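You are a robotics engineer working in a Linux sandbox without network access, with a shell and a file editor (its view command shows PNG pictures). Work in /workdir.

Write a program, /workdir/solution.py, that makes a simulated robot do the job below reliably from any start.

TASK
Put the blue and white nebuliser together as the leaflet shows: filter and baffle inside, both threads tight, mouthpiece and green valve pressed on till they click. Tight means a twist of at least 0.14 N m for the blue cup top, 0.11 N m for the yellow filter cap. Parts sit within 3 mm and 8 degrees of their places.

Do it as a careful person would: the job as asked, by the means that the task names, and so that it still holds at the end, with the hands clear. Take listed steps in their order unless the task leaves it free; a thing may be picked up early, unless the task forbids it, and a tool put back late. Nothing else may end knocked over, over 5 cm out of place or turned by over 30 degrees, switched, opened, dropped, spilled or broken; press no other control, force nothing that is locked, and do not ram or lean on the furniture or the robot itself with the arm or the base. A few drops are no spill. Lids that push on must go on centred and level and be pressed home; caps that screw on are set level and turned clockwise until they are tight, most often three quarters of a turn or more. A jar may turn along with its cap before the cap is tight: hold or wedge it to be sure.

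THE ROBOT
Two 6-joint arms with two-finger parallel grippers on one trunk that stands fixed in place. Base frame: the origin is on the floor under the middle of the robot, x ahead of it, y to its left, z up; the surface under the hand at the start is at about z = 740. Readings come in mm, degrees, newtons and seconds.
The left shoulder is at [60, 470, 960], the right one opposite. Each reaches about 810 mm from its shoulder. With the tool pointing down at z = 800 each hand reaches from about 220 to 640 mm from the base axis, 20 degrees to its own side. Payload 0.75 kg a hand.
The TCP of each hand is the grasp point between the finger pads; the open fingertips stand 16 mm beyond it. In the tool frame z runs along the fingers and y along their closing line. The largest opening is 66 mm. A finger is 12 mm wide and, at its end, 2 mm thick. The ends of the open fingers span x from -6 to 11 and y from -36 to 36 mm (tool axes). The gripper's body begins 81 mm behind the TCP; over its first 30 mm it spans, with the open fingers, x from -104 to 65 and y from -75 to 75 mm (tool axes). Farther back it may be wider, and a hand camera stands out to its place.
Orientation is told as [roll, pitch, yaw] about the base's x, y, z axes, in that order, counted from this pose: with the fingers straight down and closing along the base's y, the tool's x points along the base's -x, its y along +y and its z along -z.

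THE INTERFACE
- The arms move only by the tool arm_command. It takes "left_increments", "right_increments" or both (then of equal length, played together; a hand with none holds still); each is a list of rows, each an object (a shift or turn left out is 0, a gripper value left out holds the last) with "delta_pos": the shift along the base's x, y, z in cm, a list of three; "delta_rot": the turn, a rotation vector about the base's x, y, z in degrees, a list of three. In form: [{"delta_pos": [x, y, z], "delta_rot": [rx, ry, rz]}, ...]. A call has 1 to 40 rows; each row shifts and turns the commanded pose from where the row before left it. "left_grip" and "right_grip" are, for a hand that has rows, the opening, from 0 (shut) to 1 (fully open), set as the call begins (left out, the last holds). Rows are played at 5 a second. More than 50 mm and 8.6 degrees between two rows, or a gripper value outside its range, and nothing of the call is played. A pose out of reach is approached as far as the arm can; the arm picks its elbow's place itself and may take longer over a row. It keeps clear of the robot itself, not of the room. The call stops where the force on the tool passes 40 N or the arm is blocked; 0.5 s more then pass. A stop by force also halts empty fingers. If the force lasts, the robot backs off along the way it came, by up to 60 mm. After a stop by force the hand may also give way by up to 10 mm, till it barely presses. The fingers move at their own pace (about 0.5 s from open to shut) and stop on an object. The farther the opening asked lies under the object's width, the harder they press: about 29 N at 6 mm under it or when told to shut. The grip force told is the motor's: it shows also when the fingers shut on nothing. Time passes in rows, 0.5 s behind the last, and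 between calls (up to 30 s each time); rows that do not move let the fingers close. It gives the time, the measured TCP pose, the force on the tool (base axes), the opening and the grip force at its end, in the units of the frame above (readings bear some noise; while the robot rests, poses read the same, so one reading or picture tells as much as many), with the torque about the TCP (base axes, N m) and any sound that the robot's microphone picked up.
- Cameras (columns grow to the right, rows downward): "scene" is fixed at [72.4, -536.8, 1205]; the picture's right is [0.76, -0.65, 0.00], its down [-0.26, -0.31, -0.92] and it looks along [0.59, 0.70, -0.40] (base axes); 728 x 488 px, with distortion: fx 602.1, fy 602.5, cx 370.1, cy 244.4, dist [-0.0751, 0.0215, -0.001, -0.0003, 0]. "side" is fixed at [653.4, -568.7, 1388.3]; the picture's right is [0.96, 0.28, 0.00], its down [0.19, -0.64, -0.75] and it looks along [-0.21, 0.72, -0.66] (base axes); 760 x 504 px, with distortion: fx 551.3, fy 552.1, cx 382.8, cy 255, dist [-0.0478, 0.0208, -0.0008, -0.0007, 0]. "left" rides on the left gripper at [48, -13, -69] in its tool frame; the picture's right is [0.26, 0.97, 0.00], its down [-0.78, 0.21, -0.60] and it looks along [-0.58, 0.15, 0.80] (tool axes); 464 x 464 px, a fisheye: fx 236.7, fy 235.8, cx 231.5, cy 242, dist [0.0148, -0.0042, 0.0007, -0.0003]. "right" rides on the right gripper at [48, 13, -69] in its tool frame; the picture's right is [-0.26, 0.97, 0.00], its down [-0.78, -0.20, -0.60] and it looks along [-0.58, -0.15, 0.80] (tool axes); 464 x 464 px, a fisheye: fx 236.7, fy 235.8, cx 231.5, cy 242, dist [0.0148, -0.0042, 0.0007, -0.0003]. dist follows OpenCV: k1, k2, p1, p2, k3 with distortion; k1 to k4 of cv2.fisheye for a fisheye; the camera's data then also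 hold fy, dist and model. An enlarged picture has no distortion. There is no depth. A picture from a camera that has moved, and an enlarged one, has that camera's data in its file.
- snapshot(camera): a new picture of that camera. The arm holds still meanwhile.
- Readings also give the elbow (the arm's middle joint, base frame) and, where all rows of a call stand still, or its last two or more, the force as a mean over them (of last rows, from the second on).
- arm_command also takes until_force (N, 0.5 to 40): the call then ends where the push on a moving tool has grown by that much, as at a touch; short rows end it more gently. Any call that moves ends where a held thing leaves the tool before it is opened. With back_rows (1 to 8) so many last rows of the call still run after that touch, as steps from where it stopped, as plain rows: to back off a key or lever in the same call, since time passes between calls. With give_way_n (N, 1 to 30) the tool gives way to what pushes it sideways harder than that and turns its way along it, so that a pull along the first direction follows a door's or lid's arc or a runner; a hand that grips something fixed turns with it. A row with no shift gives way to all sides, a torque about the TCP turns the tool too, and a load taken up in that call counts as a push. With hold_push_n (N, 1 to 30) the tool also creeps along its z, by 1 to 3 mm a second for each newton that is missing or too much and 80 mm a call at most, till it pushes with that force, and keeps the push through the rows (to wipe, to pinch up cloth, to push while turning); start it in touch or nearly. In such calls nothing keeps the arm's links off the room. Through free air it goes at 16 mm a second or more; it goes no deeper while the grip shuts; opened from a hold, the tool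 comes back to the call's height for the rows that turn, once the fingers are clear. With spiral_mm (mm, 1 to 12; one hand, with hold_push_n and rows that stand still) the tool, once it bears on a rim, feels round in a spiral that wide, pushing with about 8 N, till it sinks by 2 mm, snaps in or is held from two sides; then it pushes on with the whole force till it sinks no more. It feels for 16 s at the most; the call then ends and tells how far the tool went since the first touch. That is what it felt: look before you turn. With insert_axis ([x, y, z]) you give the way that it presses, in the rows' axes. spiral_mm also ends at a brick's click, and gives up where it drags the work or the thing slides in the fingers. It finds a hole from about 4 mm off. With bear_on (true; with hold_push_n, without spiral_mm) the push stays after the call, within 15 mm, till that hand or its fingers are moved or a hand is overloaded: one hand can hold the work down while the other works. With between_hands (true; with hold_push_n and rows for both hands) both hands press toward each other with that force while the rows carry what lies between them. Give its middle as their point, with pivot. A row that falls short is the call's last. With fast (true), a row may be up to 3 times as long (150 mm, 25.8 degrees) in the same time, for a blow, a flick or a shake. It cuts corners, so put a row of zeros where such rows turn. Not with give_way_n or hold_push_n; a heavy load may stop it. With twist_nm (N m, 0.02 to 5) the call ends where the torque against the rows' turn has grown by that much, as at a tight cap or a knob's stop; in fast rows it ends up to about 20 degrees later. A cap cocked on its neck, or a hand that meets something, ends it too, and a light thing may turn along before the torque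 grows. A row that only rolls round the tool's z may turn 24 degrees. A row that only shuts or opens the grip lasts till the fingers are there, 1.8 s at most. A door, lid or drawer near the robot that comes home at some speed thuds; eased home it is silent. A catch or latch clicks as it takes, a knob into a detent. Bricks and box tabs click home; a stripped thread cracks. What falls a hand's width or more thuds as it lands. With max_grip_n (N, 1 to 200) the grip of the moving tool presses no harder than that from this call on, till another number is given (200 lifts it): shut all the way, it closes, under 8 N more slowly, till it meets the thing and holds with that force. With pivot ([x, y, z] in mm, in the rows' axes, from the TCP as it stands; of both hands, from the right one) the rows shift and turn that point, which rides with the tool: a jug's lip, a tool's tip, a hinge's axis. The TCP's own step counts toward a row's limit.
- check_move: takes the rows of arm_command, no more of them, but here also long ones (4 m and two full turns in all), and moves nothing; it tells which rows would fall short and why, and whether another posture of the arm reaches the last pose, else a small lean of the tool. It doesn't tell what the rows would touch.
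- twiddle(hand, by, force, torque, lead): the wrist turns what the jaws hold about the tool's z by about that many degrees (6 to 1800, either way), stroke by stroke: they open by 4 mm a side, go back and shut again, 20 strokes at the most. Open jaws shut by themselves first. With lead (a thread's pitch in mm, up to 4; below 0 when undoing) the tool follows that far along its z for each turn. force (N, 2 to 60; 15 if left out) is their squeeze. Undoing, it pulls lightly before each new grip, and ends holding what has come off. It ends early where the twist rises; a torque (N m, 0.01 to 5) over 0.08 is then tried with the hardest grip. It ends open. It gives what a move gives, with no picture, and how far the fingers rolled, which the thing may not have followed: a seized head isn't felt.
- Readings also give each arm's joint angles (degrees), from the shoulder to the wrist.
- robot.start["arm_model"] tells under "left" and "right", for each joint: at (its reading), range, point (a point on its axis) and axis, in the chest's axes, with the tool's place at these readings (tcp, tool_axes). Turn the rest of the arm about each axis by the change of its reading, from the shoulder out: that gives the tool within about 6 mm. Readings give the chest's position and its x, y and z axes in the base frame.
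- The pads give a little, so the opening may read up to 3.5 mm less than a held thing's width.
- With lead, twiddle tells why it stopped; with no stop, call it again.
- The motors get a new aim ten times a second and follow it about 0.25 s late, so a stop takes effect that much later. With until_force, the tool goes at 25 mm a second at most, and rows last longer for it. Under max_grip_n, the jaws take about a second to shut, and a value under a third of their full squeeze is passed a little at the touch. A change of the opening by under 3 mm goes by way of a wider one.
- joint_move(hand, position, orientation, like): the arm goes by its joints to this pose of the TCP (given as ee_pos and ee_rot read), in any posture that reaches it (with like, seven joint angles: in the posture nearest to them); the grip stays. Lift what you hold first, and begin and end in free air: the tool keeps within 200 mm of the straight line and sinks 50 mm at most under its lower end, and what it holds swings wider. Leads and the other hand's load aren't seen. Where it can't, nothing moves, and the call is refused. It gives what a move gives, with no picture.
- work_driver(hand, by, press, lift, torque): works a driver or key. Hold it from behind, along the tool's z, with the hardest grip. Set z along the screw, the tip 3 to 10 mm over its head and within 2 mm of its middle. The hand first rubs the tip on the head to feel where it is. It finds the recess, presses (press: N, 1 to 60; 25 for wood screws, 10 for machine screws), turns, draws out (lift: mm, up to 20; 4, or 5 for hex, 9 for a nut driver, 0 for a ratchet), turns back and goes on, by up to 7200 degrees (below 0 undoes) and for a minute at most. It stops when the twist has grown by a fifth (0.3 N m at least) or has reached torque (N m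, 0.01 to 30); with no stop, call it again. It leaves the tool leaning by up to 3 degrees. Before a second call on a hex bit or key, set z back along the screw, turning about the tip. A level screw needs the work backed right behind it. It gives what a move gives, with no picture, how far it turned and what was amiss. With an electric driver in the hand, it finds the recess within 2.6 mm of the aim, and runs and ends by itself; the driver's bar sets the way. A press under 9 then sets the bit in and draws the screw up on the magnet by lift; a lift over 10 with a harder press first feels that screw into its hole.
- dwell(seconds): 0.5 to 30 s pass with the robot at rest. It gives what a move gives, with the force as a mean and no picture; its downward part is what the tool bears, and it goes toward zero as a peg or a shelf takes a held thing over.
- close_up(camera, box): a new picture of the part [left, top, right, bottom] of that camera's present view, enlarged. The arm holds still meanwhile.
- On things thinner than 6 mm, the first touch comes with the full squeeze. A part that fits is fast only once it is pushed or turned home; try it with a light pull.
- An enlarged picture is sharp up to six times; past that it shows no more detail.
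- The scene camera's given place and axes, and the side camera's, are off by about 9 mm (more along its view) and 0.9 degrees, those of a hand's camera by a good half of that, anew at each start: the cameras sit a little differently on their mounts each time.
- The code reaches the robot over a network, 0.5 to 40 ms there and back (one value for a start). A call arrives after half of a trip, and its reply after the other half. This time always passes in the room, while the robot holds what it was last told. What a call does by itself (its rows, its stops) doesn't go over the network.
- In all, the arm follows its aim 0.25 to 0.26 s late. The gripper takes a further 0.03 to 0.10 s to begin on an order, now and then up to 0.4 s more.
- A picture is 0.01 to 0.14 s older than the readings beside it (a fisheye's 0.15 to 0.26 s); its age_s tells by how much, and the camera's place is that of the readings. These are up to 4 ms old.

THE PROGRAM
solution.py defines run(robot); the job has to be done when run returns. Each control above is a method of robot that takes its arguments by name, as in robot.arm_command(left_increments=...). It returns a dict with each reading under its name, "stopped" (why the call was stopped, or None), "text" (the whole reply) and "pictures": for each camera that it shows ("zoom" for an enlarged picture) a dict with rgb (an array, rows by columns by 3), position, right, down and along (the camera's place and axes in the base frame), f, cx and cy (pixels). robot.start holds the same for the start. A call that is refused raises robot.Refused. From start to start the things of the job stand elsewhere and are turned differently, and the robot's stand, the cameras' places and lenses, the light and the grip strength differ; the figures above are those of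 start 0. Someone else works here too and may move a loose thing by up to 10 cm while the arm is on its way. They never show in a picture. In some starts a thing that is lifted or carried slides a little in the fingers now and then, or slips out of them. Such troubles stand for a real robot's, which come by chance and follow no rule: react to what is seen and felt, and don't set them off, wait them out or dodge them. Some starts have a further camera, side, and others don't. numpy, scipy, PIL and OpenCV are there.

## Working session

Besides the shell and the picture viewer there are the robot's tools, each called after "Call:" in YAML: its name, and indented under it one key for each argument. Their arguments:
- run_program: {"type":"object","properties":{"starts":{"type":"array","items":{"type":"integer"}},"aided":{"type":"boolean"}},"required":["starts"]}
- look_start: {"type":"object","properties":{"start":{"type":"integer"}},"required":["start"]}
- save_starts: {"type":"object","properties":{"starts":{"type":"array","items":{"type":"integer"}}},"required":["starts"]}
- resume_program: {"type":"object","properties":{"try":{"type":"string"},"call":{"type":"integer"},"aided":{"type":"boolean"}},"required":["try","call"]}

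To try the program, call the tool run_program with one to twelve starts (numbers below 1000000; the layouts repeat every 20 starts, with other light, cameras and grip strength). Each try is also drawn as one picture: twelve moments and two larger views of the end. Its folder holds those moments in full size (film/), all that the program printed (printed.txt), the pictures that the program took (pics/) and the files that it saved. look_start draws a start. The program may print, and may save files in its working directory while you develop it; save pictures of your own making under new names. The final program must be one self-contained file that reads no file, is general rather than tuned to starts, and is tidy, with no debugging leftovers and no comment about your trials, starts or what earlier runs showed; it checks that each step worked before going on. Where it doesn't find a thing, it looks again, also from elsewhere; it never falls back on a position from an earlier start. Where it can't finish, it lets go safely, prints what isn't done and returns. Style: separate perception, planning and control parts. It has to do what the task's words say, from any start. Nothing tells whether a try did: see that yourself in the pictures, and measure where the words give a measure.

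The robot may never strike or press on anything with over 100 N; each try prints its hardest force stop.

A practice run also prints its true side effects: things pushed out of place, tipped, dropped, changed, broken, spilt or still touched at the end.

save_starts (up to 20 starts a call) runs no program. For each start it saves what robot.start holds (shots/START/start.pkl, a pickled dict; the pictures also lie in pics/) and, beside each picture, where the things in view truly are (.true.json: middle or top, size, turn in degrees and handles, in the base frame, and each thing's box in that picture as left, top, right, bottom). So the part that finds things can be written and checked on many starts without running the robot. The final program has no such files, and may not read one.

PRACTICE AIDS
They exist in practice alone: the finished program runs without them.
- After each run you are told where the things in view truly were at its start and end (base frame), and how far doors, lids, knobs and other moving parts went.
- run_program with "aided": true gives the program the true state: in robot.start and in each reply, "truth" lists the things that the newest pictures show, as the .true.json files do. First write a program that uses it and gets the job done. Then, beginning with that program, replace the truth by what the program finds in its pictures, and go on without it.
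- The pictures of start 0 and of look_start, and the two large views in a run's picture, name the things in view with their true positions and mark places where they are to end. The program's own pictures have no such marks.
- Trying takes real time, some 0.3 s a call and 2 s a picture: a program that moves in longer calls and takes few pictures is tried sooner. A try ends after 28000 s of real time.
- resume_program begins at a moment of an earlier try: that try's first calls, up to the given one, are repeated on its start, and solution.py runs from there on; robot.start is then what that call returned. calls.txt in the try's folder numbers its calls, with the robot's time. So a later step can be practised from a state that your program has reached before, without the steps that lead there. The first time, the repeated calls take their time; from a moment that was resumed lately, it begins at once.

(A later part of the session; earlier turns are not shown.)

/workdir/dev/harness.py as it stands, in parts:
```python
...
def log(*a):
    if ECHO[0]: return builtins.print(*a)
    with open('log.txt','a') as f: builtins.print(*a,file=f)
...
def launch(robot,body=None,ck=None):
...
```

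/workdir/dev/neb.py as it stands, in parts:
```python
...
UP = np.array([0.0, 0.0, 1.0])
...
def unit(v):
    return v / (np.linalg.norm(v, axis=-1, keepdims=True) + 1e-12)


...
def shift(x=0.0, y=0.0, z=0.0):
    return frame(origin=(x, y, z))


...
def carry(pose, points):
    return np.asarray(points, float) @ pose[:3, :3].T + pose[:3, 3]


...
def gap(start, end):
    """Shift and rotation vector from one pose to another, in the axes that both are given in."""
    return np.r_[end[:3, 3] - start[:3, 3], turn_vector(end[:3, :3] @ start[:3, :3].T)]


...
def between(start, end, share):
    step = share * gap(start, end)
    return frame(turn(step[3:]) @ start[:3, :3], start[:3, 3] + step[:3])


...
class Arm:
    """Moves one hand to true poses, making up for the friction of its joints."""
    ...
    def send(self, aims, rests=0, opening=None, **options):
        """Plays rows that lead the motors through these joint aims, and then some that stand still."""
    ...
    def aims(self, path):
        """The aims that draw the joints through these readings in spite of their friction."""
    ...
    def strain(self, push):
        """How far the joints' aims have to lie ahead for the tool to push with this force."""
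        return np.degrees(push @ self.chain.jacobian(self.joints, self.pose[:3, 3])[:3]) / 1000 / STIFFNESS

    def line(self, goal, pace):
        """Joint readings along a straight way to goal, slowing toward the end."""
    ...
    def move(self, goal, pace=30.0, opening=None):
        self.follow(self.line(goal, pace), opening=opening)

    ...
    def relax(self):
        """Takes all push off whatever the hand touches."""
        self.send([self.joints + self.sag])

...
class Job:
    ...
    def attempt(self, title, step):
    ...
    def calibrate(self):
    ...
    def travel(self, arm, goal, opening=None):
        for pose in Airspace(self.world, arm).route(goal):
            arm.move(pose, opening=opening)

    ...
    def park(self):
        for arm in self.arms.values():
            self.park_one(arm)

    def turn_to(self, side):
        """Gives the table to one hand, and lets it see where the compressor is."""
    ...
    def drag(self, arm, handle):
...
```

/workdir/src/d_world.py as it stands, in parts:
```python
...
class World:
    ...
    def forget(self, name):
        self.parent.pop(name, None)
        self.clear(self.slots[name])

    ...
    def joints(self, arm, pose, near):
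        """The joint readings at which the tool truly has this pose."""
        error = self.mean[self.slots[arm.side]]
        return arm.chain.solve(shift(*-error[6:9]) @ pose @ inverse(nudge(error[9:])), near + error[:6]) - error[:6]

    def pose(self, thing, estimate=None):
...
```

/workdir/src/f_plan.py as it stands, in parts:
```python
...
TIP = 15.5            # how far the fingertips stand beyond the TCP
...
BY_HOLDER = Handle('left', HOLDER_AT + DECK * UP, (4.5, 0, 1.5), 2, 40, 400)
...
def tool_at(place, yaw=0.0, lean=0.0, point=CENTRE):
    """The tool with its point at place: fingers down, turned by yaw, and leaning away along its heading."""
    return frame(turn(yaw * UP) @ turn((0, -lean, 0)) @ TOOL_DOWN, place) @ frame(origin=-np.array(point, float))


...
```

```bash
cd /workdir; sed -n 14,62p runs/038_start4177/log.txt | cut -c1-210; echo; sed -n 14,40p runs/037_start4177/log.txt | cut -c1-210
```

```text
mount score 0.93
CHECKPOINT 01 16
  #17 18.2 l 18 [508.1, 51.0, 898.0] [0.3, -20.4, -43.3] F [-4.9, 3.8, 0.2] T [-0.01, -0.1, 0.01] w 65.9 0.0 {'left_grip': 1.0} 
  #18 18.9 l 1 [508.2, 50.8, 898.1] [0.3, -20.4, -43.3] F [-4.3, 3.7, -1.1] T [-0.04, -0.07, -0.05] w 65.9 0.2  
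        candidates compressor NONE 0.26 0.18 0.19 0.21 0.10 0.15 0.13 0.20
LOOK #19 left ('compressor',) 5.1s err [0. 0. 0. 0. 0. 0. 0. 0. 0. 0. 0. 0. 0. 0. 0.]
  #20 26.6 l 10 [482.6, 18.9, 905.5] [-0.2, -26.0, -13.0] F [-1.4, 1.8, -0.2] T [-0.06, 0.02, 0.03] w 65.9 0.1 {'left_grip': 1.0} 
  #21 27.3 l 1 [482.6, 18.8, 905.5] [-0.2, -26.0, -13.1] F [-1.5, 2.0, -0.2] T [-0.03, 0.02, -0.01] w 65.9 0.1  
        candidates ['compressor'] 0.88
LOOK #22 left ('compressor',) 1.2s err [-0.   0.   0.1  1.2  1.9 -0.1  0.1 -0.1  0.3 -0.  -0.  -0.  -0.   0.   0. ]
     +compressor sh 0.96 sc 0.88 [508.9 -38.5 740. ] yaw -97.5  TRUE [520. -34. 740.] yaw -97.0 tilt 0
  #23 31.1 l 10 [528.9, -7.1, 877.5] [1.2, -27.9, -46.1] F [-4.9, 4.8, -0.2] T [-0.05, -0.08, 0.01] w 49.9 0.0 {'left_grip': 0.76} 
  #24 31.8 l 1 [528.9, -7.1, 877.5] [1.2, -27.9, -46.1] F [-4.5, 4.8, 0.0] T [-0.03, -0.08, 0.03] w 49.9 0.1  
LOOK #25 left ('compressor',) 0.1s err [-0.  -0.1  0.1  1.4  2.  -0.1  0.1 -0.1 -0.6 -0.2  0.   0.1  0.  -0.   0. ]
     +compressor sh 0.87 sc 0.93 [508.2 -38.1 740.1] yaw -97.2  TRUE [520. -34. 740.] yaw -97.0 tilt 0
  #26 33.7 l 6 [532.2, -4.7, 845.8] [2.0, -28.3, -47.0] F [0.2, -1.2, 1.3] T [0.01, 0.09, 0.0] w 49.9 0.1  
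  #27 34.4 l 1 [532.2, -4.6, 845.5] [2.0, -28.2, -47.0] F [0.9, -1.1, 0.0] T [0.07, 0.07, 0.0] w 49.9 0.0  
LOOK #28 left ('compressor',) 0.1s err [-0.1 -0.1  0.1  1.5  2.  -0.1  0.1 -0.1 -0.8 -0.   0.  -0.   0.1 -0.   0. ]
     +compressor sh 0.73 sc 0.93 [508.4 -38.4 740.1] yaw -97.1  TRUE [520. -34. 740.] yaw -97.0 tilt 0
  #29 36.2 l 6 [524.6, 1.7, 828.3] [1.6, -27.6, -46.8] F [5.2, -6.2, -1.5] T [0.11, 0.07, 0.01] w 2.7 0.0 {'left_grip': 0.03} 
  #30 38.2 l 7 [531.1, -4.3, 810.2] [1.6, -27.9, -46.6] F [-3.5, 3.1, 0.7] T [0.07, 0.02, 0.01] w 2.7 0.0  
  #31 43.7 l 1 [529.6, -6.6, 810.9] [1.5, -28.0, -46.8] F [-4.6, 5.2, 3.5] T [0.0, 0.1, -0.09] w 10.5 0.0 {'left_grip': 0.61} 
  #32 48.3 l 20 [366.9, 15.8, 812.2] [-0.3, -28.2, -42.0] F [10.9, -1.8, 1.8] T [0.19, 0.23, 0.22] w 11.7 0.1  
  #33 49.6 l 4 [339.8, 0.9, 812.0] [-0.3, -28.2, -42.0] F [9.5, 0.8, 2.4] T [-0.18, 0.35, 0.05] w 11.7 0.0  
  #34 50.3 l 1 [339.8, 1.7, 811.9] [-0.3, -28.1, -41.9] F [0.9, -2.1, -3.5] T [0.05, 0.16, -0.05] w 11.7 0.0  
  #35 51.2 l 1 [339.8, 1.6, 812.1] [-0.4, -28.1, -41.9] F [0.3, -0.9, -1.2] T [0.09, 0.02, 0.03] w 1.6 0.1 {'left_grip': 0.03} 
  #36 53.2 l 7 [327.1, 14.9, 856.0] [-0.6, -28.3, -41.5] F [1.4, -3.0, -1.4] T [-0.07, -0.04, -0.02] w 1.6 0.0  
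  #37 55.7 l 10 [323.9, -22.7, 921.4] [1.6, -5.7, -62.2] F [-2.9, 4.0, -1.8] T [-0.1, -0.06, 0.02] w 65.9 0.1 {'left_grip': 1.0} 
  #38 56.5 l 1 [323.8, -22.8, 921.5] [1.6, -5.7, -62.2] F [-2.9, 4.9, -0.9] T [-0.11, -0.03, 0.01] w 65.9 0.1  
LOOK #39 left ('compressor',) 0.1s err [-0.  -0.1  0.1  1.4  2.   0.   0.1 -0.1 -0.9  0.  -0.   0.1 -0.   0.   0. ]
     +compressor sh 0.96 sc 0.91 [327.5 -27.3 740.3] yaw -89.6  TRUE [339. -25. 740.] yaw -89.0 tilt 0
CHECKPOINT 02 39
  #40 60.5 l 17 [278.6, 287.5, 969.0] [-1.3, -3.4, -0.9] F [2.1, -2.5, -0.2] T [0.0, -0.07, -0.07] w 65.9 0.0  
  #41 63.9 r 14 [325.4, -27.4, 914.0] [0.2, 1.0, 58.4] F [-1.4, -3.3, -0.5] T [0.04, -0.05, -0.02] w 65.9 0.1 {'right_grip': 1.0} 
  #42 64.6 r 1 [325.3, -27.3, 914.0] [0.2, 1.0, 58.5] F [-1.6, -3.7, -0.7] T [0.06, -0.03, -0.01] w 65.9 0.0  
LOOK #43 right ('compressor',) 0.1s err [ 2.   0.1 -0.  -5.7 -0.4  1.8 -1.6  1.7 -0.1 -0.   0.1  0.   0.   0.   0. ]
     +compressor sh 0.95 sc 0.93 [336.2 -26.1 740.3] yaw -88.8  TRUE [339. -25. 740.] yaw -89.0 tilt 0
  #44 68.7 r 17 [547.9, -206.2, 925.8] [5.4, -3.6, 27.5] F [-4.8, -2.3, -1.2] T [0.06, -0.12, -0.02] w 65.9 0.2 {'right_grip': 1.0} 
  #45 69.5 r 1 [548.2, -206.3, 925.8] [5.4, -3.6, 27.5] F [-4.6, -2.1, -1.5] T [0.02, -0.1, -0.02] w 65.9 0.0  
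        candidates ['filter'] 0.95
        candidates ['cap'] 0.85
LOOK #46 right ('filter', 'filter', 'cap') 1.0s err [ 2.   0.1 -0.  -5.7 -0.4  1.8 -1.6  1.7 -0.1  0.   0.   0.   0.   0.  -0. ]
     +filter     sh 1.00 sc 0.95 [ 502.8 -205.3  743.9] yaw -0.0  TRUE [ 505. -205.  744.] yaw -90.0 tilt 0
     +cap        sh 1.00 sc 0.85 [ 582.9 -204.5  744.1] yaw 0.0  TRUE [ 585. -205.  744.] yaw -90.0 tilt 0
  #47 72.9 r 9 [504.8, -206.6, 830.0] [5.6, -0.2, 28.3] F [-0.7, -0.7, 1.2] T [0.02, -0.02, 0.0] w 37.8 0.0 {'right_grip': 0.58} 
  #48 73.6 r 1 [504.7, -206.6, 829.9] [5.6, -0.1, 28.3] F [-0.8, -0.6, 0.6] T [0.02, -0.05, -0.01] w 37.8 0.2  
LOOK #49 right ('filter',) 0.1s err [ 2.   0.2 -0.1 -5.9 -0.5  1.6 -1.7  2.1 -0.   0.   0.1  0.  -0.   0.  -0. ]
     +filter     sh 1.00 sc 0.82 [ 503.9 -206.1  744.2] yaw -0.0  TRUE [ 505. -205.  744.] yaw -90.0 tilt 0
     +cap        sh 0.68 sc 0.85 [ 583.9 -205.4  744.1] yaw 0.0  TRUE [ 585. -205.  744.] yaw -90.0 tilt 0

        candidate compressor [675.3 116.6 740. ] 0.77 0.17
        candidate compressor [ 573.3 -111.4  740. ] 0.80 0.16
        candidate compressor [ 471.3 -147.4  740. ] 0.77 0.10
        candidate compressor [666.3  23.6 740. ] 0.85 0.19
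        candidate compressor [666.3  44.6 740. ] 0.77 0.18
        candidate compressor [717.3 122.6 740. ] 0.72 0.29
        candidate compressor [471.3 104.6 740. ] 0.82 0.19
LOOK #17 left ('compressor',) 5.3s err [0. 0. 0. 0. 0. 0. 0. 0. 0. 0. 0. 0. 0. 0. 0.]
  #18 25.0 l 10 [489.3, 19.6, 908.5] [0.1, -24.2, -13.1] F [-3.1, 3.6, 0.0] T [-0.08, -0.01, -0.03] w 65.9 0.0 {'left_grip': 1.0} 
  #19 25.7 l 1 [489.1, 19.4, 908.6] [0.1, -24.2, -13.2] F [-3.3, 4.6, -0.7] T [-0.11, -0.08, -0.01] w 65.9 0.0  
        candidate compressor [ 524.8 -100.9  740. ] 0.97 0.89
LOOK #20 left ('compressor',) 1.2s err [-0.  -0.   0.1  1.3  2.1 -0.1  0.1 -0.1  0.4 -0.  -0.  -0.  -0.   0.   0. ]
     +compressor sh 0.97 sc 0.89 [508.3 -37.3 740. ] yaw -97.5  TRUE [520. -34. 740.] yaw -97.0 tilt 0
  #21 29.7 l 11 [529.6, -6.3, 878.8] [1.0, -28.2, -46.2] F [-4.8, 4.6, 0.4] T [0.0, -0.03, 0.03] w 49.9 0.0 {'left_grip': 0.76} 
  #22 30.4 l 1 [529.7, -6.4, 878.9] [1.0, -28.2, -46.2] F [-4.4, 3.8, -0.9] T [0.04, -0.03, 0.01] w 49.9 0.0  
        candidate compressor [ 593.8 -104.8  740. ] 0.88 0.88
LOOK #23 left ('compressor',) 1.0s err [-0.   0.   0.1  1.6  1.9 -0.5  0.1 -0.1  0.3 -0.  -0.  -0.   0.1 -0.  -0. ]
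     +compressor sh 0.88 sc 0.88 [591.4 -55.4 740. ] yaw -97.8  TRUE [603. -50. 740.] yaw -97.0 tilt 0
  #24 32.5 l 3 [529.9, -6.3, 882.0] [1.0, -28.1, -46.2] F [0.4, -0.4, -1.6] T [-0.07, -0.03, 0.02] w 49.9 0.1  
  #25 35.1 l 10 [611.2, -21.1, 880.7] [2.4, -53.9, -43.8] F [-3.4, 4.2, 0.2] T [0.01, 0.11, 0.02] w 49.9 0.2 {'left_grip': 0.76} 
  #26 35.8 l 1 [611.4, -21.3, 881.0] [2.4, -53.9, -43.8] F [-4.6, 3.6, -0.2] T [0.03, 0.04, -0.01] w 49.9 0.1  
LOOK #27 left ('compressor',) 0.1s err [-0.  -0.   0.1  1.6  1.7 -0.3  0.1 -0.1 -0.  -0.1  0.   0.   0.  -0.1  0.1]
     +compressor sh 0.57 sc 0.90 [591.9 -55.4 740. ] yaw -97.4  TRUE [603. -50. 740.] yaw -97.0 tilt 0
  #28 37.5 l 5 [609.0, -21.6, 848.7] [2.2, -53.9, -44.2] F [-0.4, -0.1, 0.9] T [0.09, 0.04, 0.0] w 49.9 0.1 {'left_grip': 0.76} 
  #29 38.2 l 1 [608.9, -21.5, 848.3] [2.2, -53.9, -44.2] F [0.9, -1.8, 0.9] T [0.03, 0.07, 0.0] w 49.9 0.1  
LOOK #30 left ('compressor',) 0.1s err [-0.  -0.1  0.1  1.6  1.7 -0.4  0.1 -0.1 -0.3 -0.2 -0.  -0.  -0.  -0.   0. ]
     +compressor sh 0.60 sc 0.88 [591.8 -55.3 740. ] yaw -97.4  TRUE [603. -50. 740.] yaw -97.0 tilt 0
```

```bash
cd /workdir; cat > solution.py <<'E'
import sys; sys.path.insert(0,'/workdir/dev')
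from harness import *
def shove(job,to_x,off):
    job.calibrate(); arm=job.turn_to('left'); W=job.world; c=W.pose('compressor')
    a=carry(c,(off,-57.5-22,48)); n=c[:3,1]; d=(to_x-c[0,3])+22
    p=tool_at(a,-30,58,(4.5,0,TIP))
    job.travel(arm,shift(z=60)@p,0); arm.move(p,8)
    arm.send(arm.aims(arm.line(shift(*(d+15)*n)@p,10))); arm.relax()
    arm.move(shift(-40,0,60)@arm.pose); job.park(); W.forget('compressor'); job.working=None
    log('NOTE shoved')
def body(job):
    shove(job,622,-8)
    job.attempt('fetch',job.fetch_compressor); job.park()
def run(robot): launch(robot,body)
E
```

```text
(no output)
```

Call:
run_program:
  starts: [0,13,17,2]
  aided: true

```text
start 0: the program ran to its end; ended at 120 s after 76 calls; force stops 0; side effects: none; picture: runs/040_start0/film.png
truly, at the start (base frame, mm): nebuliser compressor middle [524.0, -33.0, 776.0], turned -98.0 degrees; white air filter middle [505.0, -205.0, 756.0], turned -90.0 degrees; medicine cup middle [590.0, 135.0, 775.0], turned -90.0 degrees; orange baffle middle [508.0, 136.0, 769.0], turned -90.0 degrees; yellow filter cap middle [585.0, -205.0, 757.0], turned -90.0 degrees; blue cup top middle [508.0, 229.0, 764.0], turned -90.0 degrees; white mouthpiece middle [585.0, 228.0, 765.0], turned -90.0 degrees; green valve cap middle [550.0, 184.0, 752.0], turned -90.0 degrees; nebuliser parts tray middle [550.0, 184.0, 748.0], turned -90.0 degrees; air filter tray middle [545.0, -205.0, 746.0], turned -90.0 degrees
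truly, at the end (base frame, mm): nebuliser compressor middle [316.0, -18.0, 776.0], turned -104.0 degrees; white air filter middle [491.0, -217.0, 756.0], turned -93.0 degrees; medicine cup middle [590.0, 135.0, 775.0], turned -90.0 degrees; orange baffle middle [508.0, 136.0, 769.0], turned -90.0 degrees; yellow filter cap middle [571.0, -222.0, 757.0], turned -93.0 degrees; blue cup top middle [508.0, 229.0, 764.0], turned -90.0 degrees; white mouthpiece middle [585.0, 228.0, 765.0], turned -90.0 degrees; green valve cap middle [550.0, 184.0, 752.0], turned -90.0 degrees; air filter tray middle [530.0, -220.0, 746.0], turned -93.0 degrees; nebuliser parts tray middle [550.0, 184.0, 748.0], turned -90.0 degrees

start 13: the program ran to its end; ended at 146 s after 94 calls; force stops 0; side effects: none; picture: runs/040_start13/film.png
truly, at the start (base frame, mm): nebuliser compressor middle [547.0, -39.0, 776.0], turned -88.0 degrees; white air filter middle [505.0, -205.0, 756.0], turned -90.0 degrees; medicine cup middle [585.0, 147.0, 775.0], turned -90.0 degrees; orange baffle middle [503.0, 147.0, 769.0], turned -90.0 degrees; yellow filter cap middle [585.0, -205.0, 757.0], turned -90.0 degrees; blue cup top middle [503.0, 240.0, 764.0], turned -90.0 degrees; white mouthpiece middle [580.0, 240.0, 765.0], turned -90.0 degrees; green valve cap middle [545.0, 195.0, 752.0], turned -90.0 degrees; air filter tray middle [545.0, -205.0, 746.0], turned -90.0 degrees; nebuliser parts tray middle [545.0, 195.0, 748.0], turned -90.0 degrees
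truly, at the end (base frame, mm): nebuliser compressor middle [308.0, -31.0, 776.0], turned -103.0 degrees; white air filter middle [505.0, -205.0, 756.0], turned -90.0 degrees; medicine cup middle [585.0, 147.0, 775.0], turned -90.0 degrees; orange baffle middle [503.0, 147.0, 769.0], turned -90.0 degrees; yellow filter cap middle [585.0, -205.0, 757.0], turned -90.0 degrees; blue cup top middle [503.0, 240.0, 764.0], turned -90.0 degrees; white mouthpiece middle [580.0, 240.0, 765.0], turned -90.0 degrees; green valve cap middle [545.0, 195.0, 752.0], turned -90.0 degrees; air filter tray middle [545.0, -205.0, 746.0], turned -90.0 degrees; nebuliser parts tray middle [545.0, 195.0, 748.0], turned -90.0 degrees

start 17: the program ran to its end; ended at 123 s after 76 calls; force stops 0; side effects: none; picture: runs/040_start17/film.png
truly, at the start (base frame, mm): nebuliser compressor middle [520.0, -34.0, 776.0], turned -97.0 degrees; white air filter middle [505.0, -205.0, 756.0], turned -90.0 degrees; medicine cup middle [585.0, 147.0, 775.0], turned -90.0 degrees; orange baffle middle [503.0, 147.0, 769.0], turned -90.0 degrees; yellow filter cap middle [585.0, -205.0, 757.0], turned -90.0 degrees; blue cup top middle [503.0, 240.0, 764.0], turned -90.0 degrees; white mouthpiece middle [580.0, 240.0, 765.0], turned -90.0 degrees; green valve cap middle [545.0, 195.0, 752.0], turned -90.0 degrees; nebuliser parts tray middle [545.0, 195.0, 748.0], turned -90.0 degrees; air filter tray middle [545.0, -205.0, 746.0], turned -90.0 degrees
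truly, at the end (base frame, mm): nebuliser compressor middle [324.0, -23.0, 776.0], turned -102.0 degrees; white air filter middle [491.0, -216.0, 756.0], turned -92.0 degrees; medicine cup middle [585.0, 147.0, 775.0], turned -90.0 degrees; orange baffle middle [503.0, 147.0, 769.0], turned -90.0 degrees; yellow filter cap middle [572.0, -218.0, 757.0], turned -92.0 degrees; blue cup top middle [503.0, 240.0, 764.0], turned -90.0 degrees; white mouthpiece middle [580.0, 240.0, 765.0], turned -90.0 degrees; green valve cap middle [545.0, 195.0, 752.0], turned -90.0 degrees; air filter tray middle [531.0, -218.0, 746.0], turned -93.0 degrees; nebuliser parts tray middle [545.0, 195.0, 748.0], turned -90.0 degrees

start 2: the program ran to its end; ended at 121 s after 76 calls; force stops 0; side effects: none; picture: runs/040_start2/film.png
truly, at the start (base frame, mm): nebuliser compressor middle [547.0, -27.0, 776.0], turned -105.0 degrees; white air filter middle [505.0, -205.0, 756.0], turned -90.0 degrees; medicine cup middle [588.0, 152.0, 775.0], turned -86.0 degrees; orange baffle middle [506.0, 147.0, 769.0], turned -86.0 degrees; yellow filter cap middle [585.0, -205.0, 757.0], turned -90.0 degrees; blue cup top middle [501.0, 239.0, 764.0], turned -86.0 degrees; white mouthpiece middle [577.0, 244.0, 765.0], turned -86.0 degrees; green valve cap middle [545.0, 197.0, 752.0], turned -86.0 degrees; nebuliser parts tray middle [545.0, 197.0, 748.0], turned -86.0 degrees; air filter tray middle [545.0, -205.0, 746.0], turned -90.0 degrees
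truly, at the end (base frame, mm): nebuliser compressor middle [316.0, -29.0, 776.0], turned -101.0 degrees; white air filter middle [487.0, -218.0, 756.0], turned -92.0 degrees; medicine cup middle [588.0, 152.0, 775.0], turned -86.0 degrees; orange baffle middle [506.0, 147.0, 769.0], turned -86.0 degrees; yellow filter cap middle [567.0, -221.0, 757.0], turned -92.0 degrees; blue cup top middle [501.0, 239.0, 764.0], turned -86.0 degrees; white mouthpiece middle [577.0, 244.0, 765.0], turned -86.0 degrees; green valve cap middle [545.0, 197.0, 752.0], turned -86.0 degrees; air filter tray middle [526.0, -220.0, 746.0], turned -92.0 degrees; nebuliser parts tray middle [545.0, 197.0, 748.0], turned -86.0 degrees
```

```bash
cd /workdir; for s in 0 13 17 2; do echo == $s; grep -E "NOTE|TROUBLE|compressor sh|\|" runs/040_start$s/log.txt | cut -c1-150; done; sed -n '/NOTE shoved/,$p' runs/040_start13/log.txt | grep "#" | cut -c1-170 | sed -n 5,60p
```

```text
== 0
     +compressor sh 0.96 sc 0.88 [533.5 -28.7 740. ] yaw -95.0  TRUE [524. -33. 740.] yaw -98.0 tilt 0
NOTE shoved
     +compressor sh 0.93 sc 0.86 [622.1 -60.4 739.3] yaw -98.5  TRUE [615. -58. 740.] yaw -99.0 tilt 0
     +compressor sh 0.96 sc 0.80 [617.4 -68.1 739.4] yaw -98.9  TRUE [615. -58. 740.] yaw -99.0 tilt 0
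     +compressor sh 0.92 sc 0.88 [617.4 -67.5 739.3] yaw -98.9  TRUE [615. -58. 740.] yaw -99.0 tilt 0
     +compressor sh 0.87 sc 0.81 [617.3 -67.2 739.4] yaw -99.0  TRUE [615. -58. 740.] yaw -99.0 tilt 0
     +compressor sh 0.96 sc 0.83 [503.1 -40.6 739.9] yaw -108.7  TRUE [500. -32. 740.] yaw -109.0 tilt 0
     +compressor sh 0.94 sc 0.87 [503.  -40.3 739.9] yaw -108.8  TRUE [500. -32. 740.] yaw -109.0 tilt 0
     +compressor sh 0.72 sc 0.93 [503.3 -40.5 740.1] yaw -109.0  TRUE [500. -32. 740.] yaw -109.0 tilt 0
     +compressor sh 0.56 sc 0.93 [503.3 -40.6 740.1] yaw -109.0  TRUE [500. -32. 740.] yaw -109.0 tilt 0
     +compressor sh 0.96 sc 0.92 [319.7 -23.8 740.2] yaw -104.4  TRUE [316. -18. 740.] yaw -104.0 tilt 0
== 13
     +compressor sh 0.87 sc 0.90 [545.3 -44.8 740.1] yaw -89.0  TRUE [547. -39. 740.] yaw -88.0 tilt 0
NOTE shoved
     +compressor sh 0.84 sc 0.87 [596.3 -45.3 739.7] yaw -78.1  TRUE [598. -38. 740.] yaw -77.0 tilt 0
     +compressor sh 0.94 sc 0.86 [598.2 -45.8 739.8] yaw -77.1  TRUE [598. -38. 740.] yaw -77.0 tilt 0
     +compressor sh 0.61 sc 0.93 [597.4 -46.4 739.8] yaw -77.0  TRUE [598. -38. 740.] yaw -77.0 tilt 0
     +compressor sh 0.59 sc 0.86 [597.3 -46.4 739.8] yaw -77.0  TRUE [598. -38. 740.] yaw -77.0 tilt 0
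     +compressor sh 0.96 sc 0.85 [502.  -20.2 740.3] yaw -106.2  TRUE [503. -12. 740.] yaw -106.0 tilt 0
     +compressor sh 0.96 sc 0.87 [502.2 -19.7 740.2] yaw -106.2  TRUE [503. -12. 740.] yaw -106.0 tilt 0
     +compressor sh 0.87 sc 0.92 [502.  -19.4 740.2] yaw -106.2  TRUE [503. -12. 740.] yaw -106.0 tilt 0
     +compressor sh 0.84 sc 0.88 [501.8 -19.3 740.3] yaw -106.2  TRUE [503. -12. 740.] yaw -106.0 tilt 0
     +compressor sh 0.96 sc 0.92 [300.2 -35.7 739.9] yaw -101.9  TRUE [302. -30. 740.] yaw -102.0 tilt 0
     +compressor sh 0.73 sc 0.94 [300.2 -35.7 740. ] yaw -101.9  TRUE [302. -30. 740.] yaw -102.0 tilt 0
     +compressor sh 0.69 sc 0.94 [300.2 -35.5 739.9] yaw -101.8  TRUE [302. -30. 740.] yaw -102.0 tilt 0
     +compressor sh 0.97 sc 0.90 [305.4 -36.3 739.9] yaw -103.8  TRUE [308. -31. 740.] yaw -103.0 tilt 0
== 17
     +compressor sh 0.97 sc 0.89 [508.9 -38.2 740. ] yaw -97.7  TRUE [520. -34. 740.] yaw -97.0 tilt 0
NOTE shoved
     +compressor sh 0.84 sc 0.87 [606.5 -56.7 739.7] yaw -84.7  TRUE [618. -50. 740.] yaw -84.0 tilt 0
     +compressor sh 0.96 sc 0.82 [617.2 -49.8 739.4] yaw -82.8  TRUE [618. -50. 740.] yaw -84.0 tilt 0
     +compressor sh 0.69 sc 0.89 [616.1 -50.6 739.6] yaw -83.4  TRUE [618. -50. 740.] yaw -84.0 tilt 0
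     +compressor sh 0.66 sc 0.83 [616.1 -50.7 739.6] yaw -83.4  TRUE [618. -50. 740.] yaw -84.0 tilt 0
     +compressor sh 0.99 sc 0.79 [522.5 -34.8 740.2] yaw -107.1  TRUE [524. -34. 740.] yaw -108.0 tilt 0
     +compressor sh 0.94 sc 0.89 [522.4 -34.4 740.3] yaw -107.3  TRUE [524. -34. 740.] yaw -108.0 tilt 0
     +compressor sh 0.82 sc 0.90 [521.9 -34.  740.3] yaw -107.2  TRUE [524. -34. 740.] yaw -108.0 tilt 0
     +compressor sh 0.75 sc 0.87 [522.1 -34.  740.3] yaw -107.2  TRUE [524. -34. 740.] yaw -108.0 tilt 0
     +compressor sh 0.97 sc 0.93 [322.  -24.2 740.4] yaw -101.5  TRUE [324. -23. 740.] yaw -102.0 tilt 0
== 2
     +compressor sh 0.98 sc 0.88 [553.7 -22.  740. ] yaw -102.8  TRUE [547. -27. 740.] yaw -105.0 tilt 0
NOTE shoved
     +compressor sh 0.87 sc 0.87 [623.  -52.3 739.7] yaw -97.3  TRUE [614. -58. 740.] yaw -99.0 tilt 0
     +compressor sh 0.97 sc 0.80 [619.8 -56.4 739.8] yaw -97.5  TRUE [614. -58. 740.] yaw -99.0 tilt 0
     +compressor sh 0.91 sc 0.88 [617.4 -58.3 739.9] yaw -98.5  TRUE [614. -58. 740.] yaw -99.0 tilt 0
     +compressor sh 0.84 sc 0.83 [617.2 -58.4 739.9] yaw -98.7  TRUE [614. -58. 740.] yaw -99.0 tilt 0
     +compressor sh 0.97 sc 0.85 [497.6 -30.9 740.4] yaw -105.3  TRUE [496. -30. 740.] yaw -106.0 tilt 0
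     +compressor sh 0.95 sc 0.89 [497.8 -30.5 740.3] yaw -105.2  TRUE [496. -30. 740.] yaw -106.0 tilt 0
     +compressor sh 0.96 sc 0.91 [498.4 -30.9 740.4] yaw -105.4  TRUE [496. -30. 740.] yaw -106.0 tilt 0
     +compressor sh 0.88 sc 0.91 [498.5 -30.7 740.4] yaw -105.5  TRUE [496. -30. 740.] yaw -106.0 tilt 0
     +compressor sh 0.97 sc 0.92 [318.6 -28.1 739.9] yaw -101.2  TRUE [316. -29. 740.] yaw -101.0 tilt 0
  #30 51.8 r 19 [539.6, -90.9, 898.0] [-0.1, -20.4, 38.5] F [-4.6, -3.4, -0.5] T [0.03, -0.09, -0.01] w 65.9 0.0 {'right_grip': 1.0} 
  #31 52.5 r 1 [539.7, -90.9, 898.1] [-0.1, -20.5, 38.5] F [-3.5, -4.0, -0.3] T [0.06, -0.08, 0.03] w 65.9 0.1  
LOOK #32 right ('compressor',) 0.1s err [ 1.3  0.2  0.1 -5.8  0.5 -1.9 -0.6  1.1 -0.3 -0.   0.   0.   0.   0.  -0. ]
  #33 54.6 r 7 [619.7, -91.2, 897.4] [8.1, -30.8, 26.2] F [-0.3, -0.6, 1.0] T [-0.05, 0.05, 0.05] w 50.0 0.1 {'right_grip': 0.76} 
  #34 55.4 r 1 [619.8, -91.2, 897.3] [8.2, -30.8, 26.2] F [-0.4, -1.0, 0.9] T [-0.08, 0.04, 0.0] w 50.0 0.1  
LOOK #35 right ('compressor',) 0.1s err [ 1.1  0.   0.3 -5.5  0.5 -2.5 -0.4  1.2 -0.5 -0.3 -0.2 -0.  -0.   0.  -0. ]
  #36 57.4 r 7 [617.7, -95.2, 859.5] [7.4, -30.3, 26.3] F [1.0, 0.2, 2.0] T [-0.03, 0.1, 0.0] w 50.0 0.0  
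  #37 58.1 r 1 [617.7, -95.2, 859.2] [7.3, -30.3, 26.3] F [1.0, 0.2, 1.0] T [-0.04, 0.08, 0.02] w 50.0 0.1  
LOOK #38 right ('compressor',) 0.1s err [ 1.1  0.   0.3 -5.4  0.5 -2.5 -0.4  1.2 -0.6 -0.1 -0.1 -0.1  0.  -0.  -0. ]
  #39 59.8 r 5 [609.8, -101.6, 844.5] [7.5, -30.1, 25.1] F [5.8, 3.2, -1.6] T [-0.05, 0.03, 0.03] w 46.1 0.0 {'right_grip': 0.7} 
  #40 61.7 r 7 [617.7, -95.5, 826.4] [7.4, -30.3, 25.6] F [-4.6, -3.1, 1.2] T [0.0, -0.05, 0.03] w 46.1 0.0  
  #41 62.6 r 1 [616.9, -93.5, 826.3] [7.5, -29.9, 25.6] F [-1.9, -1.4, 1.5] T [-0.04, 0.2, 0.04] w 23.5 22.8 {'right_grip': 0.0} 
  #42 65.8 r 13 [530.6, -116.2, 823.9] [6.3, -29.6, 22.3] F [10.9, -0.8, 0.4] T [-0.13, 0.02, -0.06] w 23.2 23.7  
  #43 67.1 r 4 [513.5, -101.5, 823.3] [6.4, -28.9, 20.0] F [6.9, -6.3, 0.8] T [0.16, -0.06, -0.14] w 23.2 22.8  
  #44 68.5 r 4 [488.0, -74.3, 823.3] [6.7, -28.2, 21.5] F [0.0, -6.8, 0.5] T [0.15, 0.07, -0.16] w 23.2 22.6  
  #45 69.8 r 4 [491.4, -73.9, 823.8] [6.7, -28.0, 23.9] F [-7.4, -5.4, 0.0] T [-0.04, -0.08, -0.21] w 23.2 23.4  
  #46 70.5 r 1 [491.6, -73.9, 823.8] [6.8, -28.0, 23.9] F [-1.7, -1.2, 1.4] T [-0.23, -0.06, -0.12] w 23.2 22.6  
  #47 71.5 r 1 [492.9, -73.4, 824.5] [6.7, -28.4, 24.1] F [1.2, 0.2, -0.4] T [-0.05, 0.05, -0.01] w 46.3 0.1 {'right_grip': 0.7} 
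  #48 73.4 r 7 [476.4, -83.4, 867.2] [7.3, -28.7, 23.4] F [3.0, 1.6, -1.4] T [0.09, -0.06, -0.01] w 46.3 0.1  
  #49 75.6 r 8 [444.9, -42.5, 924.2] [6.0, -10.5, 42.0] F [-3.5, -3.1, -1.4] T [0.08, -0.02, -0.01] w 65.9 0.0 {'right_grip': 1.0} 
  #50 76.3 r 1 [444.9, -42.4, 924.3] [6.0, -10.5, 42.0] F [-3.0, -2.5, -0.7] T [0.05, -0.06, -0.02] w 65.9 0.1  
LOOK #51 right ('compressor',) 0.1s err [ 1.1  0.   0.3 -5.5  0.5 -2.4 -0.4  1.1 -0.7  0.   0.   0.   0.   0.  -0. ]
  #52 80.2 r 16 [267.1, -278.4, 971.3] [5.5, 2.0, -5.0] F [2.1, 1.4, -0.3] T [0.03, -0.04, 0.04] w 65.9 0.1  
  #53 84.2 l 17 [462.8, 29.7, 903.0] [1.7, -15.6, -50.5] F [-3.2, 4.6, -0.3] T [-0.02, -0.09, -0.04] w 65.9 0.1 {'left_grip': 1.0} 
  #54 84.9 l 1 [462.8, 29.6, 903.1] [1.7, -15.6, -50.5] F [-3.9, 4.4, -0.5] T [-0.05, -0.05, 0.02] w 65.9 0.0  
LOOK #55 left ('compressor',) 0.1s err [ 0.4  0.1 -0.1  0.5 -1.   2.3  0.3 -1.5 -0.  -0.1 -0.  -0.  -0.1 -0.   0. ]
  #56 87.0 l 7 [524.5, 19.8, 873.4] [1.5, -23.1, -47.1] F [-4.0, 4.6, -0.4] T [-0.02, -0.03, 0.03] w 50.0 0.0 {'left_grip': 0.76} 
  #57 87.7 l 1 [524.7, 19.6, 873.5] [1.5, -23.1, -47.1] F [-3.4, 4.1, 0.4] T [-0.01, -0.02, 0.02] w 50.0 0.1  
LOOK #58 left ('compressor',) 0.1s err [ 0.3  0.  -0.   0.6 -1.   2.   0.4 -1.8 -0.4 -0.3  0.2  0.1  0.  -0.   0.1]
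  #59 89.5 l 6 [524.1, 21.3, 839.5] [1.5, -23.1, -46.9] F [-1.3, 1.8, 1.1] T [0.0, 0.06, 0.01] w 50.0 0.1  
  #60 90.3 l 1 [524.1, 21.4, 839.3] [1.5, -23.1, -46.9] F [-1.4, 1.2, 1.0] T [0.03, 0.09, -0.03] w 50.0 0.0  
LOOK #61 left ('compressor',) 0.1s err [ 0.3  0.  -0.1  0.6 -1.   2.   0.5 -1.8 -0.8 -0.1  0.   0.1 -0.  -0.   0. ]
  #62 91.9 l 5 [517.0, 28.2, 825.5] [1.3, -20.6, -46.5] F [1.2, -1.2, 1.4] T [0.05, 0.04, -0.02] w 2.2 0.0 {'left_grip': 0.03} 
  #63 94.0 l 7 [524.4, 20.1, 804.6] [1.5, -21.1, -46.9] F [-3.3, 4.4, 1.6] T [0.0, 0.04, 0.01] w 2.2 0.0  
  #64 99.5 l 1 [524.3, 19.1, 804.5] [1.5, -21.2, -47.0] F [-5.8, 5.7, 5.2] T [0.05, 0.0, 0.06] w 8.5 0.0 {'left_grip': 0.61} 
  #65 104.1 l 20 [366.5, 28.4, 805.6] [1.8, -21.4, -43.0] F [11.4, -3.4, 2.1] T [0.13, -0.01, 0.24] w 9.4 0.0  
  #66 105.4 l 4 [343.5, 16.2, 805.8] [2.1, -21.4, -42.9] F [9.0, 2.7, 0.3] T [-0.09, 0.14, 0.03] w 9.8 0.1  
  #67 106.7 l 4 [319.9, 3.2, 806.1] [2.1, -21.0, -44.6] F [2.6, 7.3, 0.1] T [-0.16, 0.14, -0.1] w 10.1 0.1  
  #68 108.1 l 4 [320.5, 2.7, 806.2] [1.7, -20.4, -45.3] F [-3.4, 11.9, 2.6] T [0.08, 0.0, 0.16] w 10.4 0.1  
  #69 108.8 l 1 [320.5, 2.8, 806.3] [1.5, -20.2, -45.4] F [-0.9, 0.9, 2.0] T [0.02, -0.21, -0.01] w 10.5 0.0  
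  #70 109.7 l 1 [321.2, 3.1, 806.4] [1.5, -20.3, -44.9] F [0.4, -1.5, -1.3] T [0.01, -0.01, -0.04] w 1.0 0.1 {'left_grip': 0.03} 
  #71 111.7 l 7 [310.5, 14.3, 851.7] [1.0, -20.5, -44.6] F [2.2, -3.6, -1.5] T [-0.03, 0.01, 0.0] w 1.0 0.0  
  #72 114.2 l 10 [292.3, -17.0, 921.0] [0.9, -2.4, -66.6] F [-2.4, 5.2, -1.4] T [-0.03, -0.07, 0.02] w 65.9 0.0 {'left_grip': 1.0} 
  #73 115.0 l 1 [292.2, -17.0, 921.0] [0.9, -2.3, -66.6] F [-1.8, 4.0, 0.0] T [-0.06, -0.08, -0.01] w 65.9 0.1  
LOOK #74 left ('compressor',) 0.1s err [ 0.3  0.  -0.1  0.6 -0.8  2.   0.5 -1.9 -0.7 -0.  -0.  -0.   0.   0.1  0. ]
  #75 116.8 l 6 [320.3, 2.6, 874.8] [0.6, 0.6, -63.4] F [-0.7, 0.6, 0.9] T [0.11, 0.01, -0.02] w 50.0 0.1 {'left_grip': 0.76} 
  #76 117.5 l 1 [320.4, 2.7, 874.4] [0.6, 0.7, -63.3] F [-0.6, 1.6, 1.0] T [0.08, 0.03, 0.0] w 50.0 0.0  
LOOK #77 left ('compressor',) 0.0s err [ 0.3  0.  -0.1  0.6 -0.8  2.1  0.5 -1.9 -0.5  0.1  0.   0.1 -0.   0.1  0. ]
  #78 119.2 l 5 [320.1, 3.3, 840.1] [0.6, 0.4, -63.4] F [0.4, -0.3, 0.7] T [0.1, -0.01, -0.02] w 50.0 0.0  
  #79 119.9 l 1 [320.0, 3.4, 839.8] [0.6, 0.4, -63.4] F [0.7, -1.2, 0.8] T [0.1, 0.02, 0.01] w 50.0 0.0  
LOOK #80 left ('compressor',) 0.0s err [ 0.2  0.  -0.   0.6 -0.8  2.   0.5 -2.1 -0.4  0.   0.  -0.1  0.   0.1  0. ]
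  #81 121.1 l 3 [318.6, 5.0, 825.8] [0.4, 1.6, -63.5] F [-1.5, 1.7, 1.6] T [0.05, 0.04, 0.01] w 2.4 0.0 {'left_grip': 0.03} 
  #82 123.1 l 7 [321.8, 1.4, 805.0] [0.8, 0.7, -63.0] F [-2.0, 2.6, 4.2] T [0.07, 0.0, 0.0] w 2.4 0.1  
  #83 129.4 l 1 [320.7, 1.3, 805.4] [0.7, 0.8, -63.1] F [-1.4, 3.3, 4.7] T [-0.07, -0.02, -0.01] w 6.4 0.0 {'left_grip': 0.61} 
  #84 131.2 l 6 [320.6, 1.4, 805.6] [0.4, 1.4, -64.3] F [-9.0, 10.0, 13.7] T [-0.1, -0.07, 0.04] w 7.4 0.2  
  #85 132.5 l 4 [320.5, 1.4, 805.6] [-0.2, 1.9, -65.4] F [-15.1, 11.7, 14.7] T [-0.15, -0.08, 0.07] w 8.1 0.0  
```

View /workdir/runs/040_start2/film.png

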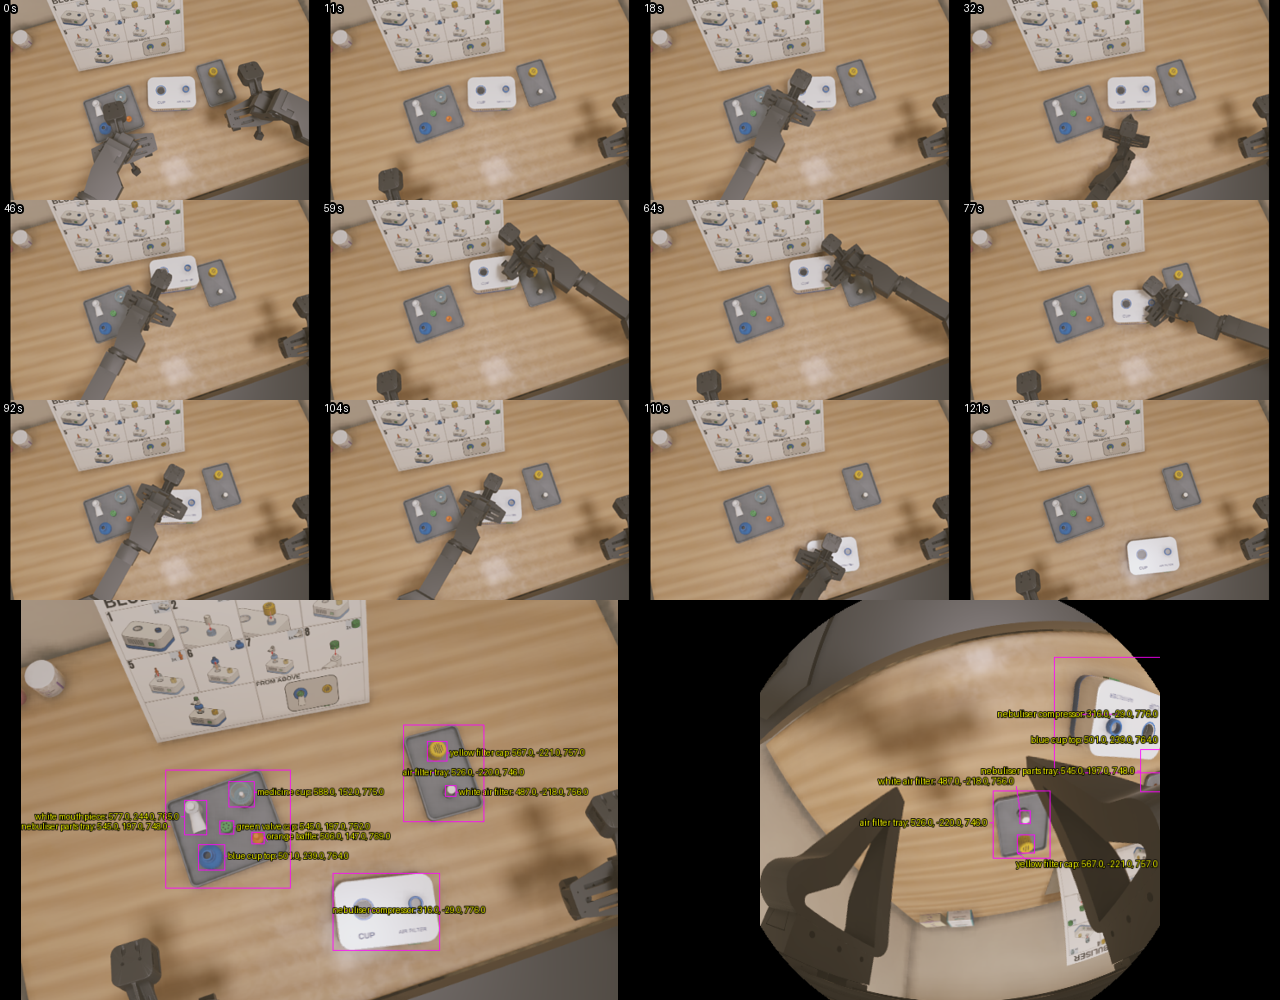

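```bash
cd /workdir; cat > solution.py <<'E'
import sys; sys.path.insert(0,'/workdir/dev')
from harness import *
def haul(self,goal):
    push=self.strain(-6*UP); start=self.pose; way=gap(start,goal)[:3]; n=int(np.linalg.norm(way)/25)+1
    log('strain 10N',self.strain(10*unit(way))*10,'push',push*10)
    for k in range(1,n+1):
        want=self.world.joints(self,between(start,goal,k/n),self.joints)
        self.send(np.linspace(self.aim,want+self.sag+push,3)[1:])
        log('   lag x10',10*(want-self.joints),'off',gap(self.pose,between(start,goal,k/n))[:3])
        if k in (4,n):
            for _ in range(3):
                self.send([],3); log('   rest x10',10*(want-self.joints),'off',gap(self.pose,between(start,goal,k/n))[:3])
    self.relax()
Arm.haul=haul
def body(job):
    job.calibrate(); arm=job.turn_to('left'); job.drag(arm,BY_HOLDER)
def run(robot): launch(robot,body)
E
```

```text
(no output)
```

Call:
run_program:
  starts: [13]
  aided: true

```text
start 13: the program ran to its end; ended at 65 s after 52 calls; force stops 0; side effects: none; picture: runs/041_start13/film.png
truly, at the start (base frame, mm): nebuliser compressor middle [547.0, -39.0, 776.0], turned -88.0 degrees; white air filter middle [505.0, -205.0, 756.0], turned -90.0 degrees; medicine cup middle [585.0, 147.0, 775.0], turned -90.0 degrees; orange baffle middle [503.0, 147.0, 769.0], turned -90.0 degrees; yellow filter cap middle [585.0, -205.0, 757.0], turned -90.0 degrees; blue cup top middle [503.0, 240.0, 764.0], turned -90.0 degrees; white mouthpiece middle [580.0, 240.0, 765.0], turned -90.0 degrees; green valve cap middle [545.0, 195.0, 752.0], turned -90.0 degrees; air filter tray middle [545.0, -205.0, 746.0], turned -90.0 degrees; nebuliser parts tray middle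 [545.0, 195.0, 748.0], turned -90.0 degrees
truly, at the end (base frame, mm): nebuliser compressor middle [366.0, -14.0, 776.0], turned -81.0 degrees; white air filter middle [505.0, -205.0, 756.0], turned -90.0 degrees; medicine cup middle [585.0, 147.0, 775.0], turned -90.0 degrees; orange baffle middle [503.0, 147.0, 769.0], turned -90.0 degrees; yellow filter cap middle [585.0, -205.0, 757.0], turned -90.0 degrees; blue cup top middle [503.0, 240.0, 764.0], turned -90.0 degrees; white mouthpiece middle [580.0, 240.0, 765.0], turned -90.0 degrees; green valve cap middle [545.0, 195.0, 752.0], turned -90.0 degrees; nebuliser parts tray middle [545.0, 195.0, 748.0], turned -90.0 degrees; air filter tray middle [545.0, -205.0, 746.0], turned -90.0 degrees
```

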